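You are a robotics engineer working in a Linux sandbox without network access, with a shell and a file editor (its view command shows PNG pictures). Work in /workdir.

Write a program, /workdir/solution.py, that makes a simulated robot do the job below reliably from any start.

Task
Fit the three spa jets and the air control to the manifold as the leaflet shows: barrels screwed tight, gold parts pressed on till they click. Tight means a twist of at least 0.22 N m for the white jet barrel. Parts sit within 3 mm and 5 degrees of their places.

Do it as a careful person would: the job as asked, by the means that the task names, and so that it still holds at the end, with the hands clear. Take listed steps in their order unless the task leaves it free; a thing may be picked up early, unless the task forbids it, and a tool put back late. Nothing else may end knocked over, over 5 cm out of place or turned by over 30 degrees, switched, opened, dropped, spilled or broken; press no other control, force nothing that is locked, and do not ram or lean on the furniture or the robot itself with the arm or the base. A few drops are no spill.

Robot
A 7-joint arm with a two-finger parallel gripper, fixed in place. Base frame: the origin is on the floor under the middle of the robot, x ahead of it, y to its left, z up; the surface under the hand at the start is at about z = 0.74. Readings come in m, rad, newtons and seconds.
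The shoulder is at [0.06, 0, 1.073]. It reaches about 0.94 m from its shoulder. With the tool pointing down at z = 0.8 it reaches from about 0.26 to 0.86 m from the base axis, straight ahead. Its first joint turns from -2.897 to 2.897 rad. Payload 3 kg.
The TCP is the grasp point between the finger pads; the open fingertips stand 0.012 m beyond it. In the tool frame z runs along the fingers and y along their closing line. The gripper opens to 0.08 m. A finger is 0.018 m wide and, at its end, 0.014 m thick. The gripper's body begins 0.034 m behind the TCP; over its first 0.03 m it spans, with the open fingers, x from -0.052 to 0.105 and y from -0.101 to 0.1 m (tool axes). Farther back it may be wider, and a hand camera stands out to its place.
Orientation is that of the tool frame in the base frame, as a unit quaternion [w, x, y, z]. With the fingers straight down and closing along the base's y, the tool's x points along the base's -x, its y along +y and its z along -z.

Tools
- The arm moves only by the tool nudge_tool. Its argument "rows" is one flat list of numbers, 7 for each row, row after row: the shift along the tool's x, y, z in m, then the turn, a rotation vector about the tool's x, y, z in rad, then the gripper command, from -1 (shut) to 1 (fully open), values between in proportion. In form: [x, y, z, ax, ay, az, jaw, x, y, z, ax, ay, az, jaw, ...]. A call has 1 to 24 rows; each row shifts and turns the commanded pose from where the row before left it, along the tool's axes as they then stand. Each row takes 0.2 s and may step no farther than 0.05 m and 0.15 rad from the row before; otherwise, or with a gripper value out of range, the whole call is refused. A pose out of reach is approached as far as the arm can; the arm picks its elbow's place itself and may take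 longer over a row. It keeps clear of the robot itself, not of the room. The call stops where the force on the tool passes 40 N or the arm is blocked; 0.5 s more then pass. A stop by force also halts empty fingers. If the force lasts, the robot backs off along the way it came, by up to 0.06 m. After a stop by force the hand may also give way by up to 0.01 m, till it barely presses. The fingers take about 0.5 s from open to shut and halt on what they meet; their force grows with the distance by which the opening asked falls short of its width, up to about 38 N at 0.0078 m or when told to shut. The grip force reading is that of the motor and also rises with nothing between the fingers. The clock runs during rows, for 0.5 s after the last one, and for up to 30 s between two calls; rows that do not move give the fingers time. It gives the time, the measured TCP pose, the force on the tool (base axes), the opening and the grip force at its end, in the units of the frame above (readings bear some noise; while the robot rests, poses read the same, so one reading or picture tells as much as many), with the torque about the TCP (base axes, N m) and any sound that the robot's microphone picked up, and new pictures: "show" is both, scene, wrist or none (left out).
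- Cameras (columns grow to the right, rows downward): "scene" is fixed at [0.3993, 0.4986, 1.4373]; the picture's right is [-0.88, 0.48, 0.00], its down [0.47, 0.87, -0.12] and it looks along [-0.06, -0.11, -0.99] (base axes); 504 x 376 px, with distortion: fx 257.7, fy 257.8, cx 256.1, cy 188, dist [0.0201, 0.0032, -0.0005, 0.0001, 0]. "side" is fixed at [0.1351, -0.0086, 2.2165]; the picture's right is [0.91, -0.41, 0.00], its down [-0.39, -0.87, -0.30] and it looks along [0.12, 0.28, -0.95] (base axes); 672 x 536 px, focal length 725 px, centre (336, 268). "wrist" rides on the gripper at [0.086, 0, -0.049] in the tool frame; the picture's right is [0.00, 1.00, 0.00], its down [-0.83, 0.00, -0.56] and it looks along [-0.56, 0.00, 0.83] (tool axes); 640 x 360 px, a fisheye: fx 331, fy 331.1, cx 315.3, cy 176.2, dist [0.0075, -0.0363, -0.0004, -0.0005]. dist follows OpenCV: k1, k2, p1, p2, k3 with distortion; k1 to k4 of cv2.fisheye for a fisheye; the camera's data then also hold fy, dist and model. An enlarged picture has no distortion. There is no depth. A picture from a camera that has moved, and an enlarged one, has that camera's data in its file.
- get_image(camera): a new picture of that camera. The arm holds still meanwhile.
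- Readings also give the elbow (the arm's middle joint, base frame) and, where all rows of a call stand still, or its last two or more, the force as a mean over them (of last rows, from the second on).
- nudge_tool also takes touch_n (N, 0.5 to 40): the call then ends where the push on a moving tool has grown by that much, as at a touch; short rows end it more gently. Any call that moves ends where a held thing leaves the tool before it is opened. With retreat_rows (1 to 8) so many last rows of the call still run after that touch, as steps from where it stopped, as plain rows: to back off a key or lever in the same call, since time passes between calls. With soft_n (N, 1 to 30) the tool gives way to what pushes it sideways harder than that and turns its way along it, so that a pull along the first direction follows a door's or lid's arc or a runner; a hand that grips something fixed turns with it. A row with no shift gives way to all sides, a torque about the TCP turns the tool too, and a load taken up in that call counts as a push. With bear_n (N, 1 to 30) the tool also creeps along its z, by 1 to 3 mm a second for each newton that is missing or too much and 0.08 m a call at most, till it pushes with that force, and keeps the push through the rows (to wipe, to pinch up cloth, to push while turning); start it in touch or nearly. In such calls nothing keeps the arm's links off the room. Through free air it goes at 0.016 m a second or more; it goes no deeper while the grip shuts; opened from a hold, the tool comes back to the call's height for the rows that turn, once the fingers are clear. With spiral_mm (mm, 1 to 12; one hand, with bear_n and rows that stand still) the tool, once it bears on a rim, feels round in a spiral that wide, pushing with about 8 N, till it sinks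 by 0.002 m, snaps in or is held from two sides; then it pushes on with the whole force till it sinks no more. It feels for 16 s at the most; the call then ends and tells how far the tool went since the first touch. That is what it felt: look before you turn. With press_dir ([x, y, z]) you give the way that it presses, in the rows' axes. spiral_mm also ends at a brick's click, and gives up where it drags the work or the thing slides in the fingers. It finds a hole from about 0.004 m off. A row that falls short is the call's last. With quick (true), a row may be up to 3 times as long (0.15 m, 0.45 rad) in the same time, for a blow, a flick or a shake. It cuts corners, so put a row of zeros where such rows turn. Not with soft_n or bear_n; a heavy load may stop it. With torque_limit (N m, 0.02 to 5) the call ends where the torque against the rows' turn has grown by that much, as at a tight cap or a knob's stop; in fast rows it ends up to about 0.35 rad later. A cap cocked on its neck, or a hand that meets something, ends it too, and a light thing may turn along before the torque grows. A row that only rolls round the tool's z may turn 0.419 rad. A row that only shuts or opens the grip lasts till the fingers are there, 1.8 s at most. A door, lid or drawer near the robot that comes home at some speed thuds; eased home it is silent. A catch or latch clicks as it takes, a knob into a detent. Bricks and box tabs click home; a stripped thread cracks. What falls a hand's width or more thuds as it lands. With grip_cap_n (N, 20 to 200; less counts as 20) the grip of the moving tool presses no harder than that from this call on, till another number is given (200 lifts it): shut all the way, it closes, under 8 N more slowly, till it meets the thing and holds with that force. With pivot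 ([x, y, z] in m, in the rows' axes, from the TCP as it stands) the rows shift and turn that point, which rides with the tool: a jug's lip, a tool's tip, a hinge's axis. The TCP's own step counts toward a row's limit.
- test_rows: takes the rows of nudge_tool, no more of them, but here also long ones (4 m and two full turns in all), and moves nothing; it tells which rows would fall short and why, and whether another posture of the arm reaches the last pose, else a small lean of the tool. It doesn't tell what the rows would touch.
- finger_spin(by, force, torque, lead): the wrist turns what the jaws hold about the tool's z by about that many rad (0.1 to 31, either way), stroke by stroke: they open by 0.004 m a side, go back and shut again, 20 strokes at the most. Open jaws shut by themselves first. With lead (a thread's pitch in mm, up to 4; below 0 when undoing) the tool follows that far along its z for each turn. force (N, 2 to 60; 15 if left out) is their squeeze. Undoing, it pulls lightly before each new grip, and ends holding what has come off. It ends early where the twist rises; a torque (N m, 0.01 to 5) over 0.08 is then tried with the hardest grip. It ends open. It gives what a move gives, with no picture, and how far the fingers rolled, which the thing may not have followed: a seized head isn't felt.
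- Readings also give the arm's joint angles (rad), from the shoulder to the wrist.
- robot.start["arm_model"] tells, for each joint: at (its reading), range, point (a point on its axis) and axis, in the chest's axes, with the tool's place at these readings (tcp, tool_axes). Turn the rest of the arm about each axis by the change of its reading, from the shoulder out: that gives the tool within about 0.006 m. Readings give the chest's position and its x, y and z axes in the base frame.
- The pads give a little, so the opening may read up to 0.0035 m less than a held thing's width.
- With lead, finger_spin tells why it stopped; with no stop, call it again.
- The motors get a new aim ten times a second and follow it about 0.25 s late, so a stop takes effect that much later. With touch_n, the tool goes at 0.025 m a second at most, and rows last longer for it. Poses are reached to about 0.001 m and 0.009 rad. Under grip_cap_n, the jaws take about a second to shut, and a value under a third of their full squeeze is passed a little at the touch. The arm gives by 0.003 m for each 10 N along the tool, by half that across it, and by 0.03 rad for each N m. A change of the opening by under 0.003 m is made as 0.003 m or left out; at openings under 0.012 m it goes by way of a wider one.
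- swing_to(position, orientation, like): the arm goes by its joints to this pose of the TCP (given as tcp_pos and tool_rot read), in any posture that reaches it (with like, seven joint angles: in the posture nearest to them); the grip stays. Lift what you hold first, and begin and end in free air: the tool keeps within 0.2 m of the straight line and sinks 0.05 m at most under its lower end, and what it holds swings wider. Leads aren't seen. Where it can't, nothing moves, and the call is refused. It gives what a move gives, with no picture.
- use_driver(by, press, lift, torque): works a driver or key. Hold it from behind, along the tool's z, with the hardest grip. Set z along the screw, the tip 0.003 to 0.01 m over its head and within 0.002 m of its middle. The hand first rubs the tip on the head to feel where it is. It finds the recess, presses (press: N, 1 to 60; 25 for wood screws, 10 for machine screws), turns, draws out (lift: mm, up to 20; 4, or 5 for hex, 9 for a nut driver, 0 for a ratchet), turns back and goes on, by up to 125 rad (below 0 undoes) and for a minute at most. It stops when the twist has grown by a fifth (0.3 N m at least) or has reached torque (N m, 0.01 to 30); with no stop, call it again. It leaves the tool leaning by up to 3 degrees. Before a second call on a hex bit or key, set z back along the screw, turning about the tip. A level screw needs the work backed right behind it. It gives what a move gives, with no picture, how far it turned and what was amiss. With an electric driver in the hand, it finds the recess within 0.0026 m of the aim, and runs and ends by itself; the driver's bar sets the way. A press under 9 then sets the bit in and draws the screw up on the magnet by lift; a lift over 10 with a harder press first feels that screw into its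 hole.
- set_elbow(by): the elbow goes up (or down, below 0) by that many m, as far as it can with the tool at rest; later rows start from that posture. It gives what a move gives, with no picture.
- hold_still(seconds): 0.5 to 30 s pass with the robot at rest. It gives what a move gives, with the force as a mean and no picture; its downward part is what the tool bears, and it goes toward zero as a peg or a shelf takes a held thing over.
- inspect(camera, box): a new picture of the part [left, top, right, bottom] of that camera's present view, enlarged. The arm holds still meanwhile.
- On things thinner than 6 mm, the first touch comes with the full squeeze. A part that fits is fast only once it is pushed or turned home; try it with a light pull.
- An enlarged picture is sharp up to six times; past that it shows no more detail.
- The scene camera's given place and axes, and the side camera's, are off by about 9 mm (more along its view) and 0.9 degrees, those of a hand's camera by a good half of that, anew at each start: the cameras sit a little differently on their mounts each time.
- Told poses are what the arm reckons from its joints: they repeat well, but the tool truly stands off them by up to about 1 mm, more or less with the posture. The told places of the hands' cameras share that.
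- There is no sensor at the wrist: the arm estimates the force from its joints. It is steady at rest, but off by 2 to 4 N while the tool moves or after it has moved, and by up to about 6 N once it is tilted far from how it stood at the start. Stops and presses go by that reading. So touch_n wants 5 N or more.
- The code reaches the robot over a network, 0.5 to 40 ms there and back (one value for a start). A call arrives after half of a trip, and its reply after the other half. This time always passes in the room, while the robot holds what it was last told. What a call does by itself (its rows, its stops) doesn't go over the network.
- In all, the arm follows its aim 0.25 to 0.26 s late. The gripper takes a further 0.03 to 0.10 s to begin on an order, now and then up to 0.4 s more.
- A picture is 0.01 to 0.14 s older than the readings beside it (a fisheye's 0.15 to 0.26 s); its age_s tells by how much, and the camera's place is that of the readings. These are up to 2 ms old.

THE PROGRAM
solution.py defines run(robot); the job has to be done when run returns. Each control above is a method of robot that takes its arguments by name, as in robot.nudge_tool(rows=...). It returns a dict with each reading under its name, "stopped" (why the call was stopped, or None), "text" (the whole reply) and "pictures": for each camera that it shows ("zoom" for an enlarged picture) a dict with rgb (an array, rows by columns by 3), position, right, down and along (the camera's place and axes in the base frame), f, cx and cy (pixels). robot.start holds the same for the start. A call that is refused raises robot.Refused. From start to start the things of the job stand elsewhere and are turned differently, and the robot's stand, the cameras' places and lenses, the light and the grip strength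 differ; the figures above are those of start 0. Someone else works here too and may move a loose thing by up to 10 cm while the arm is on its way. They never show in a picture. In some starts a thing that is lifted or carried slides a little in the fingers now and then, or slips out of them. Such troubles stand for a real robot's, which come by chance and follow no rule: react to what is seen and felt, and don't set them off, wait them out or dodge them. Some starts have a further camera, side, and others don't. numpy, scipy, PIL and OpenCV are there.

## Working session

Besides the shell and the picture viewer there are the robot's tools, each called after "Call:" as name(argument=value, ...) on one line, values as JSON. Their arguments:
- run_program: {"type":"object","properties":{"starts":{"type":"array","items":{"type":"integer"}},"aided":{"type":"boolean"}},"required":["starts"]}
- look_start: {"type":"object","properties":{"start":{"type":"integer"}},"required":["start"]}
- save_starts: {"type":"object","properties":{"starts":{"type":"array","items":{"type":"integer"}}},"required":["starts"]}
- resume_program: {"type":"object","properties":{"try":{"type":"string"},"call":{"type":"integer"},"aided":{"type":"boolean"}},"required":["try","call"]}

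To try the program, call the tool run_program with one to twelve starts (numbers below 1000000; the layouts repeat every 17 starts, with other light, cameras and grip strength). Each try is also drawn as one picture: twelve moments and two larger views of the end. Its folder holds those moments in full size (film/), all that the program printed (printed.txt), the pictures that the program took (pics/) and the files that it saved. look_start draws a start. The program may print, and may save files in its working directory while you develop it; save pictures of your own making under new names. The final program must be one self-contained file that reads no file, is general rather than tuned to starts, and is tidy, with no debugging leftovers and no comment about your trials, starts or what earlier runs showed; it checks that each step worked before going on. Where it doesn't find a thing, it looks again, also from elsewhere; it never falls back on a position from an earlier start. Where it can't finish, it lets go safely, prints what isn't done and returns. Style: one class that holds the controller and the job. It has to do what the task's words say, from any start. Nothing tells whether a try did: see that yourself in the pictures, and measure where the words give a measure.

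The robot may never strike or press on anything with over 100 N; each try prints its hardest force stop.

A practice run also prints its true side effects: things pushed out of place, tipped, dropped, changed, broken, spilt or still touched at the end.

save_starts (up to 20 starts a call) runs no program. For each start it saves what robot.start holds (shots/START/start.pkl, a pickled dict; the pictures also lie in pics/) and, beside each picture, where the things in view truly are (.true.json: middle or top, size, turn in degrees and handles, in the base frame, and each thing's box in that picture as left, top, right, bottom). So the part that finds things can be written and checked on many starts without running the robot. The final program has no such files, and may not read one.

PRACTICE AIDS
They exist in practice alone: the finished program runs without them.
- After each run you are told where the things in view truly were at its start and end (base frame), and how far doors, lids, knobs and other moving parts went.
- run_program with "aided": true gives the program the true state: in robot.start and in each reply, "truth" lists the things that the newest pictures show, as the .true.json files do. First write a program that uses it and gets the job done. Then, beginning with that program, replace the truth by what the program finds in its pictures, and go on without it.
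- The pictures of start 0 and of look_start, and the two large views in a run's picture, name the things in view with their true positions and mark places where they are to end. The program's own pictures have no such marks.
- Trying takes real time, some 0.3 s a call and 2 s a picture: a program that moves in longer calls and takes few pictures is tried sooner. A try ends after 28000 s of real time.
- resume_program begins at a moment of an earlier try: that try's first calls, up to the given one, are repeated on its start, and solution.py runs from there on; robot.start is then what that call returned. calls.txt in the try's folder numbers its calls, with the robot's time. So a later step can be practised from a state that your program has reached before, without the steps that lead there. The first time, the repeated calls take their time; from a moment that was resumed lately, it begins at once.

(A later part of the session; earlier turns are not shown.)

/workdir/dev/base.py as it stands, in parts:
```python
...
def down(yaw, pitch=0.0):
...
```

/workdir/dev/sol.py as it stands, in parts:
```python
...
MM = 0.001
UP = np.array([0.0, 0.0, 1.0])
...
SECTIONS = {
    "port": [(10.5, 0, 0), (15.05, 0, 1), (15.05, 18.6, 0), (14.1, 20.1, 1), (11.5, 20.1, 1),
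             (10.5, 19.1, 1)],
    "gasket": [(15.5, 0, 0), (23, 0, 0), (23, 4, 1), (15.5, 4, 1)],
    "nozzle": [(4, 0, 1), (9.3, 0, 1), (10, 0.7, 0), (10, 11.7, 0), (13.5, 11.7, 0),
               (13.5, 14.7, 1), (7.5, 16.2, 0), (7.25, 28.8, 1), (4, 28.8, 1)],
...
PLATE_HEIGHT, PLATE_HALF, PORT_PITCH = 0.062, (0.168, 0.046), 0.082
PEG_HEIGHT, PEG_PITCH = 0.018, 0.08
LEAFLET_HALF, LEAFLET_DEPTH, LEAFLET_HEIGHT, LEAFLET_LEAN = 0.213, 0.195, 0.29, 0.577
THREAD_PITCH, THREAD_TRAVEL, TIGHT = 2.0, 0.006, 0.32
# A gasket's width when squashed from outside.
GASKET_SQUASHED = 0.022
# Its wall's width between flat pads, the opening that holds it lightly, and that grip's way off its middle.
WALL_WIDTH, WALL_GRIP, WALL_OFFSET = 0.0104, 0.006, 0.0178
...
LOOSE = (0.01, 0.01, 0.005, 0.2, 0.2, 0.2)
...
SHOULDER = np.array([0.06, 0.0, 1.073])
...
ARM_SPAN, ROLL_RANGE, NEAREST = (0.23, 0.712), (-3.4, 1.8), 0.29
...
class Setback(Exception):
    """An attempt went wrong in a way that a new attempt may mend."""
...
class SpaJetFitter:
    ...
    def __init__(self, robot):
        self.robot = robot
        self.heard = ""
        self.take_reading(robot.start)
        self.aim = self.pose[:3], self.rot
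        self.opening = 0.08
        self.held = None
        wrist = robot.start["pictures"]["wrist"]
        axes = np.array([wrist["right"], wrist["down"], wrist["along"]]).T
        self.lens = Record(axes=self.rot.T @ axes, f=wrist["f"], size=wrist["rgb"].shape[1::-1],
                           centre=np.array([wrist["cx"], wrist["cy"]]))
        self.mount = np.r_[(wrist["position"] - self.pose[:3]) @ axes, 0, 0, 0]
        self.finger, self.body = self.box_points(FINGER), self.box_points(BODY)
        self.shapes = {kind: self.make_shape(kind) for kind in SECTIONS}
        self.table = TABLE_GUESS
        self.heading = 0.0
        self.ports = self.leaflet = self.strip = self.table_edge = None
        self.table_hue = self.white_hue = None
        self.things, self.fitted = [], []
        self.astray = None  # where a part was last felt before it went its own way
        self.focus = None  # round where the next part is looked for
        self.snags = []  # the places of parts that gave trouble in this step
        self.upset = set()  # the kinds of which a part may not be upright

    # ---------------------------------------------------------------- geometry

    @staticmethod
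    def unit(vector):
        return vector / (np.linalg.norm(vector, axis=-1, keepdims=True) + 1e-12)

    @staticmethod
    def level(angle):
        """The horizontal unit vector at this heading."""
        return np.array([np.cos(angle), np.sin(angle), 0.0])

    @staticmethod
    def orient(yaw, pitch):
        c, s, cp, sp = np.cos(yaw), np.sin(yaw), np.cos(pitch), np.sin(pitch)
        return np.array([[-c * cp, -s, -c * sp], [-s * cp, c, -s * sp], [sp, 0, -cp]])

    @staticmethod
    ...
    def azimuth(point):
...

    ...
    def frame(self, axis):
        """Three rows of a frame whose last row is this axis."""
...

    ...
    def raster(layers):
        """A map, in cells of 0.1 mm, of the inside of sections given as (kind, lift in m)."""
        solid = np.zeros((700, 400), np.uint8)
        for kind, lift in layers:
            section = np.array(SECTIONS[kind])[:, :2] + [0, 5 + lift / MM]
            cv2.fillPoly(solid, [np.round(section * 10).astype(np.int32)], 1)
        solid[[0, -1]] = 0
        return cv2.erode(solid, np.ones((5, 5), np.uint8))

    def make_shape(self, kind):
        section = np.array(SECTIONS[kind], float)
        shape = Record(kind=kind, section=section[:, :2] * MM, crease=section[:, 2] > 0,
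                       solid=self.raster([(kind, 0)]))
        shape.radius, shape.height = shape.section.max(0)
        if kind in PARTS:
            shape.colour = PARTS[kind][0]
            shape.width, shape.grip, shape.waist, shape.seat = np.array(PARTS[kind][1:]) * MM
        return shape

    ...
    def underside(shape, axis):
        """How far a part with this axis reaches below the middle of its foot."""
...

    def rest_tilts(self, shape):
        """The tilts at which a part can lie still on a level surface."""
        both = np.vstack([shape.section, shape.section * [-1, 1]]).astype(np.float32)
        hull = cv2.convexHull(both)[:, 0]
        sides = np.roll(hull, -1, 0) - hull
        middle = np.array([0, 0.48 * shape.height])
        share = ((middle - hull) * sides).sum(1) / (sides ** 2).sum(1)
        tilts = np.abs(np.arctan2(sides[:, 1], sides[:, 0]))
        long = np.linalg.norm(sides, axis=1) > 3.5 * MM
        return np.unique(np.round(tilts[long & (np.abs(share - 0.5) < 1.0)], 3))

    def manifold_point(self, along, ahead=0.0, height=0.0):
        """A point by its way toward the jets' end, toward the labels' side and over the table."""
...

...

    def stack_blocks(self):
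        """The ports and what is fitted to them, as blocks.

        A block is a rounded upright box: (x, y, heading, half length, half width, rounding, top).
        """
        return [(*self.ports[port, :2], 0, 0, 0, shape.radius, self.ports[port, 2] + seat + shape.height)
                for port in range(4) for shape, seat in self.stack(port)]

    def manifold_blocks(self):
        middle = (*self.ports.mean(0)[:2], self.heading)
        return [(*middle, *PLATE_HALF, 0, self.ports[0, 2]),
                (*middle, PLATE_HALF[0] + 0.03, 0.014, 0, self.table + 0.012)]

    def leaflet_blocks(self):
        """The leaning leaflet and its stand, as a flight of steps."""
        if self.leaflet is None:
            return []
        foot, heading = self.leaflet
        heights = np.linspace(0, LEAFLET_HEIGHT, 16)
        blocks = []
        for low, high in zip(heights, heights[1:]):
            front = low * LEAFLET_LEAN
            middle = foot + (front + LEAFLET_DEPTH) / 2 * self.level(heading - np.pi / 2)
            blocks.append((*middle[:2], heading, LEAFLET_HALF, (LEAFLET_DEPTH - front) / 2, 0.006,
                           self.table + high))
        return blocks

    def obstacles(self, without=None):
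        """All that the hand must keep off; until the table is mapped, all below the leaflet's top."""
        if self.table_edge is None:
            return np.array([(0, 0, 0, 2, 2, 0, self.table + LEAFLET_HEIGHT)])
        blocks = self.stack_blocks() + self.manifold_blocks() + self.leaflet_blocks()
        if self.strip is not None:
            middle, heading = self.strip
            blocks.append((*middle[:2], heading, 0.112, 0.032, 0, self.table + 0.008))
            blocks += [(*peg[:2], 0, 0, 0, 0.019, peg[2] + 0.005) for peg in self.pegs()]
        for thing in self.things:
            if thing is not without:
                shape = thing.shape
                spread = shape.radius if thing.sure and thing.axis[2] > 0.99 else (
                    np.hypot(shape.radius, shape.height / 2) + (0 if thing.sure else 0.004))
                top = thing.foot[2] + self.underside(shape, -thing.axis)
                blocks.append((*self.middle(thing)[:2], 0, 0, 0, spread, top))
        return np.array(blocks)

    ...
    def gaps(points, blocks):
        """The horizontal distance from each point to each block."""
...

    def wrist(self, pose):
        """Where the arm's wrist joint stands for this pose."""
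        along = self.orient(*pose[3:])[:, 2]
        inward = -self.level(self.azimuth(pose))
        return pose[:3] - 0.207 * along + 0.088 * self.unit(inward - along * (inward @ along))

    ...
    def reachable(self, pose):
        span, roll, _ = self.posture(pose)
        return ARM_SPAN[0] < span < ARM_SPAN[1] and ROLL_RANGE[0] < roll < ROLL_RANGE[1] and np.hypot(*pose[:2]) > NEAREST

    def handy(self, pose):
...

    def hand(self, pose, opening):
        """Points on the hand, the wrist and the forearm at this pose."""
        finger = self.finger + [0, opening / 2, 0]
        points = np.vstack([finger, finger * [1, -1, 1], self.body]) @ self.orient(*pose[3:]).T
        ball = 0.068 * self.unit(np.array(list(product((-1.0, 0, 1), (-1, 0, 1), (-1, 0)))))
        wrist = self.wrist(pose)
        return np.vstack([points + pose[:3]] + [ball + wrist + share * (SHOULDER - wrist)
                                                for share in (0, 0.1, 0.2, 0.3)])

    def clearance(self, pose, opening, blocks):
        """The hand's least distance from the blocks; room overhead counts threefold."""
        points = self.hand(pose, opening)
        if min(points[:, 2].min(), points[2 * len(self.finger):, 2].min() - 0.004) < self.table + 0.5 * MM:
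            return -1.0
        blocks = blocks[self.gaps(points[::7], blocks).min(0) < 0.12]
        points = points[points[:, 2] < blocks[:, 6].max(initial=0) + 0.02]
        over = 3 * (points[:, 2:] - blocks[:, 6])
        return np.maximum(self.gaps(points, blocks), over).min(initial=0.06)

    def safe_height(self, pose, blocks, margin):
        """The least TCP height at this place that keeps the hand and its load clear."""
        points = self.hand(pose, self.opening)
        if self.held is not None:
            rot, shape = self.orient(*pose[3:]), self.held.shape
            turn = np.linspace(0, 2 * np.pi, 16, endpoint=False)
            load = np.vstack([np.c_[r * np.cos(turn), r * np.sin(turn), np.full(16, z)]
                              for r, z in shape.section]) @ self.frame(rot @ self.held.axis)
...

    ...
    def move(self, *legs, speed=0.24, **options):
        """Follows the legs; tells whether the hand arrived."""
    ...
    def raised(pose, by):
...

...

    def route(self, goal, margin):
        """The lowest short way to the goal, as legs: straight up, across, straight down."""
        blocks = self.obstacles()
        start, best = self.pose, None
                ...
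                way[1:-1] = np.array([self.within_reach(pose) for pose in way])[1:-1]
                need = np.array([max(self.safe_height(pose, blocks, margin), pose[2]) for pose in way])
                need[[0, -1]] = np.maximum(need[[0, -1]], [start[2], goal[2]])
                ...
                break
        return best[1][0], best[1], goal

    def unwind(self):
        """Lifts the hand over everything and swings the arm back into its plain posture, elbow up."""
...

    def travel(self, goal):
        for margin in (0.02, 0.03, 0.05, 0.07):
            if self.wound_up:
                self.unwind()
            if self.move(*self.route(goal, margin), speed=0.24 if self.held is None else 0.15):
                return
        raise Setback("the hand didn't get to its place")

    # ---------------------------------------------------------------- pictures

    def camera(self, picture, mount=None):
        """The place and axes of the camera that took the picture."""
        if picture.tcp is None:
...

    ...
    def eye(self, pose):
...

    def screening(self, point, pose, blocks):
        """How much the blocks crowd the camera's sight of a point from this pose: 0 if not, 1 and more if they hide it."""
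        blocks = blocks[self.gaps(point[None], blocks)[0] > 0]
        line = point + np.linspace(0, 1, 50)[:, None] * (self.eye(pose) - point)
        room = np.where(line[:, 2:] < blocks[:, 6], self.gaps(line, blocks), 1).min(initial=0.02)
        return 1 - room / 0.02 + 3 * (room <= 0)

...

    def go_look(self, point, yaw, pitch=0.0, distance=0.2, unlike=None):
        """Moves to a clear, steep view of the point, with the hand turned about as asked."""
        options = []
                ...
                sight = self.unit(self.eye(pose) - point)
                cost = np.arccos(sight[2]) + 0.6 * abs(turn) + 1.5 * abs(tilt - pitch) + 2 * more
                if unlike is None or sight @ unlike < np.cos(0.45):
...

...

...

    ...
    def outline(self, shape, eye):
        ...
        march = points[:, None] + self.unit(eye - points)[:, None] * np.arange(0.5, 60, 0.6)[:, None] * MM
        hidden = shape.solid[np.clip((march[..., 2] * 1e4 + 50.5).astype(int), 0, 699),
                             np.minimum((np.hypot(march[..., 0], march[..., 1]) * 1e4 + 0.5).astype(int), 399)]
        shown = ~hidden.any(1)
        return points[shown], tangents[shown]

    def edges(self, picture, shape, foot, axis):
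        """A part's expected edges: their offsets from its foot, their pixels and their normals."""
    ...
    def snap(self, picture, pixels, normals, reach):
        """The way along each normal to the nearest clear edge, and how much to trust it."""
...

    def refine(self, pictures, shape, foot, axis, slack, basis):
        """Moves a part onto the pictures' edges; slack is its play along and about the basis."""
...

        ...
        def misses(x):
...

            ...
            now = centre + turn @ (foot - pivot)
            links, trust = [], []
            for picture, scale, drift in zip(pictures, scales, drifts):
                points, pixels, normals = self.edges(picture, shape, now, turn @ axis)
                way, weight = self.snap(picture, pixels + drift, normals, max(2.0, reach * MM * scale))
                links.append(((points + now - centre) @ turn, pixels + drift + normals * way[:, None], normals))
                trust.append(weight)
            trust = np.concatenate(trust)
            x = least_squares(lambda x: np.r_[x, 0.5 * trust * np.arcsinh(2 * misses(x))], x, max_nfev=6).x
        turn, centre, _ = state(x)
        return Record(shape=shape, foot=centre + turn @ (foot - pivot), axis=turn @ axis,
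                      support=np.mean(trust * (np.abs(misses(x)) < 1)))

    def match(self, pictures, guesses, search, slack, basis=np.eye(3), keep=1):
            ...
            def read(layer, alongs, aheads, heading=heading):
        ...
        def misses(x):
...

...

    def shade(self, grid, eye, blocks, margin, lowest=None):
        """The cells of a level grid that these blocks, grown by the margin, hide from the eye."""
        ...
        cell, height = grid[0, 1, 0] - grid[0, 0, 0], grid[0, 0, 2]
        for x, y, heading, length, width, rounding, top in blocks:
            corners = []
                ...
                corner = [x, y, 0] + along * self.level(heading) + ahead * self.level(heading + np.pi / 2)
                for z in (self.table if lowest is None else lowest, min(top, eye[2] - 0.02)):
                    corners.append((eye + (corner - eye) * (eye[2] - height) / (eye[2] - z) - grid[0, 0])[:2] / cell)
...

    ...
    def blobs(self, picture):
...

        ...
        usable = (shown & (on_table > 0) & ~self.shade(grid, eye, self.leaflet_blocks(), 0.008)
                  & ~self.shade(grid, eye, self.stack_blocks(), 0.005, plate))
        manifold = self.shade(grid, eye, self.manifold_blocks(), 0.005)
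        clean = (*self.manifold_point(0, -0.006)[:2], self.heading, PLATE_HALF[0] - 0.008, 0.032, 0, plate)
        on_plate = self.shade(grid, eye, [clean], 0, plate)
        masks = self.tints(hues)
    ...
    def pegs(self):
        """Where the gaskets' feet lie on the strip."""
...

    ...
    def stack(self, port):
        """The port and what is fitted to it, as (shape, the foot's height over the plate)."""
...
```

```bash
cd /workdir/dev; cp sol.py sol_v3.py; cat > p1.py <<'EOF'
s = open('sol.py').read()
def rep(a, b, n=1):
    global s
    assert s.count(a) == n, (s.count(a), a)
    s = s.replace(a, b)
def between(a, b, new):
    global s
    i = s.index(a); j = s.index(b, i)
    s = s[:i] + new + s[j:]

rep('''# A gasket's width when squashed from outside.
GASKET_SQUASHED = 0.022
''', '''# A gasket's width when squashed from outside, and the opening that squashes it.
GASKET_SQUASHED, SQUASH_GRIP = 0.022, 0.0125
''')
rep('''        self.snags = []  # the places of parts that gave trouble in this step
''', '''        self.looks = None  # the looks still to be taken in the search for a part
        self.phantoms = []  # the places where a close look showed no part
        self.snags = []  # the places of parts that gave trouble in this step
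        self.bumps = []  # the poses that the arm couldn't get to in this step
''')
rep("solid = np.zeros((700, 400), np.uint8)", "solid = np.zeros((850, 400), np.uint8)")
rep('''    def make_shape(self, kind):''', '''    @staticmethod
    def within(solid, points):
        """Which points, given from the foot of an upright section, lie inside its map."""
        row, column = points[..., 2] * 1e4 + 50.5, np.hypot(points[..., 0], points[..., 1]) * 1e4 + 0.5
        return solid[np.clip(row.astype(int), 0, len(solid) - 1), np.minimum(column.astype(int), 399)] > 0

    def make_shape(self, kind):''')
rep('''    def rest_tilts(self, shape):''', '''    def skin(self, shape, foot, axis):
        """Points on a part, in circles through the corners of its section."""
        turn = np.linspace(0, 2 * np.pi, 24, endpoint=False)
        circles = [np.c_[r * np.cos(turn), r * np.sin(turn), np.full(24, z)] for r, z in shape.section]
        return foot + np.vstack(circles) @ self.frame(axis)

    def rest_tilts(self, shape):''')

between("    def stack_blocks(self):", "    def leaflet_blocks(self):", '''    def stack_blocks(self):
        """The ports and what is fitted to them, as blocks.

        A block is a rounded upright box: (x, y, heading, half length, half width, rounding, top, bottom).
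        """
        plate = self.ports[0, 2]
        return [(*self.ports[port, :2], 0, 0, 0, shape.radius, plate + seat + shape.height, plate)
                for port in range(4) for shape, seat in self.stack(port)]

    def manifold_blocks(self):
        return [(*self.manifold_point(along)[:2], self.heading, length, width, 0, self.table + top, self.table + bottom)
                for along, length, width, top, bottom in MANIFOLD]

''')
rep('''PEG_HEIGHT, PEG_PITCH =''', '''# The manifold's plate, pipe, tabs and legs: (way along, half length, half width, top, bottom).
MANIFOLD = [(0, *PLATE_HALF, PLATE_HEIGHT, 0.057), (0, 0.15, 0.018, 0.057, 0.008), (0, 0.198, 0.014, 0.008, 0),
            (-0.157, 0.008, 0.039, 0.057, 0), (0.157, 0.008, 0.039, 0.057, 0)]
PEG_HEIGHT, PEG_PITCH =''')
rep("                           self.table + high))", "                           self.table + high, self.table))")
between("    def obstacles(self, without=None):", "    @staticmethod\n    def middle", '''    def obstacles(self, without=()):
        """All that the hand must keep off; until the table is mapped, all below the leaflet's top."""
        if self.table_edge is None:
            return np.array([(0, 0, 0, 2, 2, 0, self.table + LEAFLET_HEIGHT, 0)])
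        blocks = self.stack_blocks() + self.manifold_blocks() + self.leaflet_blocks()
        if self.strip is not None:
            middle, heading = self.strip
            blocks.append((*middle[:2], heading, 0.112, 0.032, 0, self.table + 0.008, 0))
            blocks += [(*peg[:2], 0, 0, 0, radius, peg[2] + top, 0)
                       for peg in self.pegs() for radius, top in ((0.018, 0), (0.0145, 0.005))]
        for thing in self.things:
            if all(thing is not other for other in without):
                shape = thing.shape
                spread = shape.radius if thing.sure and thing.axis[2] > 0.99 else (
                    np.hypot(shape.radius, shape.height / 2) + (0 if thing.sure else 0.004))
                top = thing.foot[2] + self.underside(shape, -thing.axis)
                blocks.append((*self.middle(thing)[:2], 0, 0, 0, spread, top, 0))
        return np.array(blocks)

''')
rep('''    def wrist(self, pose):''', '''    def beneath(self, point, blocks):
        """Which blocks stand under a point or round it."""
        return (self.gaps(point[None], blocks)[0] <= 0) & (blocks[:, 7] < point[2])

    def in_manifold(self, points):
        """Which points lie inside the manifold or a part that is fitted to it."""
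        blocks, heights = np.array(self.manifold_blocks()), points[:, 2:]
        inside = ((self.gaps(points, blocks) <= 0) & (heights < blocks[:, 6] - MM) & (heights > blocks[:, 7])).any(1)
        for port, place in enumerate(self.ports):
            inside |= self.within(self.raster([(shape.kind, seat) for shape, seat in self.stack(port)]), points - place)
        return inside

    def wrist(self, pose):''')
rep('''        return ARM_SPAN[0] < span < ARM_SPAN[1] and ROLL_RANGE[0] < roll < ROLL_RANGE[1] and np.hypot(*pose[:2]) > NEAREST
''', '''        return (ARM_SPAN[0] < span < ARM_SPAN[1] and ROLL_RANGE[0] < roll < ROLL_RANGE[1] and np.hypot(*pose[:2]) > NEAREST
                and not any((np.abs(pose - bump) < [0.05, 0.05, 0.03, 0.4, 0.2]).all() for bump in self.bumps))
''')
between("    def hand(self, pose, opening):", "    def clearance(", '''    def hand(self, pose, opening):
        """Points on the hand, the wrist and the forearm, which bulges to its left, at this pose."""
        finger, rot, wrist = self.finger + [0, opening / 2, 0], self.orient(*pose[3:]), self.wrist(pose)
        left = self.level(self.azimuth(wrist) + np.pi / 2)
        bulge = wrist + 0.07 * self.unit(left - rot[:, 2] * (left @ rot[:, 2]))
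        arm = [radius * self.ball + end + share * (SHOULDER - wrist)
               for end, radius in ((wrist, 0.068), (bulge, 0.06)) for share in (0, 0.1, 0.2, 0.3)]
        return np.vstack([np.vstack([finger, finger * [1, -1, 1], self.body]) @ rot.T + pose[:3], *arm])

''')
rep('''        self.shapes = {kind: self.make_shape(kind) for kind in SECTIONS}
''', '''        self.ball = self.unit(np.array(list(product((-1.0, 0, 1), (-1, 0, 1), (-1, 0)))))
        self.shapes = {kind: self.make_shape(kind) for kind in SECTIONS}
''')
rep("        over = 3 * (points[:, 2:] - blocks[:, 6])\n", "        over = np.maximum(3 * (points[:, 2:] - blocks[:, 6]), blocks[:, 7] - points[:, 2:])\n")
between("            rot, shape = self.orient(*pose[3:]), self.held.shape\n", "        blocks = blocks[self.gaps(points[::7], blocks).min(0) < 0.12]\n        tops", '''            rot, held = self.orient(*pose[3:]), self.held
            points = np.vstack([points, self.skin(held.shape, pose[:3] + rot @ held.foot, rot @ held.axis)])
''')
rep('''    def route(self, goal, margin):
        """The lowest short way to the goal, as legs: straight up, across, straight down."""''', '''    def route(self, goal, lift=0.0):
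        """The lowest short way to the goal, raised by the lift, as legs: straight up, across, straight down."""''')
rep("need = np.array([max(self.safe_height(pose, blocks, margin), pose[2]) for pose in way])", "need = np.array([max(self.safe_height(pose, blocks, 0.02), pose[2]) for pose in way])")
rep("        return best[1][0], best[1], goal\n", "        way = self.raised(best[1], lift)\n        return way[0], way, goal\n")
between("    def travel(self, goal):", "    # ---------------------------------------------------------------- pictures", '''    def travel(self, goal):
        """Goes to a pose; if it is stopped on its way, it tries a higher one."""
        for lift in (0, 0.03, 0.06):
            if self.wound_up:
                self.unwind()
            if self.move(*self.route(goal, lift), speed=0.24 if self.held is None else 0.11):
                return
        self.bumps.append(goal)
        self.move(self.raised(self.pose, 0.05), touch_n=15)
        raise Setback("the hand didn't get to its place")

''')
rep('''        blocks = blocks[self.gaps(point[None], blocks)[0] > 0]
        line = point + np.linspace(0, 1, 50)[:, None] * (self.eye(pose) - point)
        room = np.where(line[:, 2:] < blocks[:, 6], self.gaps(line, blocks), 1).min(initial=0.02)
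''', '''        blocks = blocks[~self.beneath(point, blocks)]
        line = point + np.linspace(0, 1, 70)[:, None] * (self.eye(pose) - point)
        level = (line[:, 2:] < blocks[:, 6]) & (line[:, 2:] > blocks[:, 7])
        room = np.where(level, self.gaps(line, blocks), 1).min(initial=0.02)
''')
rep('''    def go_look(self, point, yaw, pitch=0.0, distance=0.2, unlike=None):
        """Moves to a clear, steep view of the point, with the hand turned about as asked."""''', '''    def go_look(self, point, yaw, pitch=0.0, distance=0.2, like=UP, unlike=None):
        """Moves to a clear view of the point, with the hand turned and the camera placed about as asked."""''')
rep("cost = np.arccos(sight[2]) + 0.6 * abs(turn)", "cost = np.arccos(sight @ like) + 0.6 * abs(turn)")
rep('''        hidden = shape.solid[np.clip((march[..., 2] * 1e4 + 50.5).astype(int), 0, 699),
                             np.minimum((np.hypot(march[..., 0], march[..., 1]) * 1e4 + 0.5).astype(int), 399)]
        shown = ~hidden.any(1)
''', '''        shown = ~self.within(shape.solid, march).any(1)
''')

# refine: edges behind the manifold don't count for loose parts
rep('''            links, trust = [], []
            for picture, scale, drift in zip(pictures, scales, drifts):
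                points, pixels, normals = self.edges(picture, shape, now, turn @ axis)
                way, weight = self.snap(picture, pixels + drift, normals, max(2.0, reach * MM * scale))
                links.append(((points + now - centre) @ turn, pixels + drift + normals * way[:, None], normals))
                trust.append(weight)
            trust = np.concatenate(trust)
''', '''            links, trust, shown = [], [], []
            for picture, scale, drift in zip(pictures, scales, drifts):
                points, pixels, normals = self.edges(picture, shape, now, turn @ axis)
                way, weight = self.snap(picture, pixels + drift, normals, max(2.0, reach * MM * scale))
                links.append(((points + now - centre) @ turn, pixels + drift + normals * way[:, None], normals))
                trust.append(weight)
                shown.append(self.unhidden(picture, now + points) if slack == LOOSE else np.ones(len(points)))
            shown = np.concatenate(shown)
            trust = np.concatenate(trust) * shown
''')
rep('''        return Record(shape=shape, foot=centre + turn @ (foot - pivot), axis=turn @ axis,
                      support=np.mean(trust * (np.abs(misses(x)) < 1)))
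''', '''        thing = Record(shape=shape, foot=centre + turn @ (foot - pivot), axis=turn @ axis,
                       support=np.mean(trust * (np.abs(misses(x)) < 1)) / max(shown.mean(), 0.75))
        thing.support *= slack != LOOSE or self.can_rest(thing)
        return thing
''')
rep('''    def refine(self, pictures''', '''    def unhidden(self, picture, points):
        """Which points the manifold and its fitted parts don't hide from the camera."""
        toward = self.unit(self.camera(picture)[0] - points)
        march = points[:, None] + toward[:, None] * np.arange(2, 70, 2.5)[:, None] * MM
        return ~self.in_manifold(march.reshape(-1, 3)).reshape(len(points), -1).any(1)

    def can_rest(self, thing):
        """Whether a loose part could lie as it seems to: neither sunk into something nor afloat."""
        skin, centre = self.skin(thing.shape, thing.foot, thing.axis), self.middle(thing)
        lowest, plate = skin[:, 2].min(), self.ports[0, 2]
        perched = self.beneath(centre, np.array(self.stack_blocks())).any()
        borne = perched or -0.004 < lowest - self.table < 0.03 or abs(lowest - plate) < 0.005
        return borne and self.in_manifold(skin).mean() < 0.1

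    def refine(self, pictures''')

# shade with the blocks' own bottoms
rep("    def shade(self, grid, eye, blocks, margin, lowest=None):", "    def shade(self, grid, eye, blocks, margin):")
rep("for x, y, heading, length, width, rounding, top in blocks:", "for x, y, heading, length, width, rounding, top, bottom in blocks:")
rep("for z in (self.table if lowest is None else lowest, min(top, eye[2] - 0.02)):", "for z in (bottom, min(top, eye[2] - 0.02)):")
rep("self.shade(grid, eye, self.stack_blocks(), 0.005, plate))", "self.shade(grid, eye, self.stack_blocks(), 0.005))")
rep('''0.032, 0, plate)
        on_plate = self.shade(grid, eye, [clean], 0, plate)''', '''0.032, 0, plate, plate)
        on_plate = self.shade(grid, eye, [clean], 0)''')
open('sol.py', 'w').write(s)
EOF
python3 p1.py && python3 -m py_compile sol.py; grep -n "without=" sol.py; cat t10.py | head -30
```

```text
250:    def obstacles(self, without=()):
1250:        blocks = self.obstacles(without=thing)
1290:        elif self.screening(self.middle(thing), self.pose, self.obstacles(without=thing)) < 1:
import sys; sys.path.insert(0,'/workdir/dev')
from sol import *
import pickle
np.set_printoptions(precision=2,suppress=True,linewidth=200)
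st=pickle.load(open('/workdir/shots/7/start.pkl','rb')); j=SpaJetFitter(Record(start=st)); M=st['arm_model']
def fk(q):
    R,p=np.eye(3),np.zeros(3)
    for a,c,d in zip(M['axis'],M['point'],np.array(q)-M['at']):
        r=Rotation.from_rotvec(np.array(a)*d).as_matrix(); c=np.array(c)
        p=p+R@(c-r@c); R=R@r
    return R@M['tcp']+p+[0,0,1.073], R@np.array(M['tool_axes']).T
rng=np.random.default_rng(1)
for _ in range(25):
    az=rng.uniform(-1,1.5); r=rng.uniform(0.33,0.7); pose=np.r_[SHOULDER[:2]+r*j.level(az)[:2],rng.uniform(0.76,0.95),az+rng.uniform(-1.5,3),rng.uniform(-0.5,0.8)]
    def res(x):
        p,R=fk(np.r_[x[:2],0,x[2:]]); return np.r_[p-pose[:3],0.2*Rotation.from_matrix(R@j.orient(*pose[3:]).T).as_rotvec()]
    x=least_squares(res,[az,0.2,2.2,0,0.7,az-pose[3]]).x
    print(f'r={r:.2f}',pose[2:],x,np.array(j.posture(pose)),j.reachable(pose), f'{np.abs(res(x)).max():.3f}')
```

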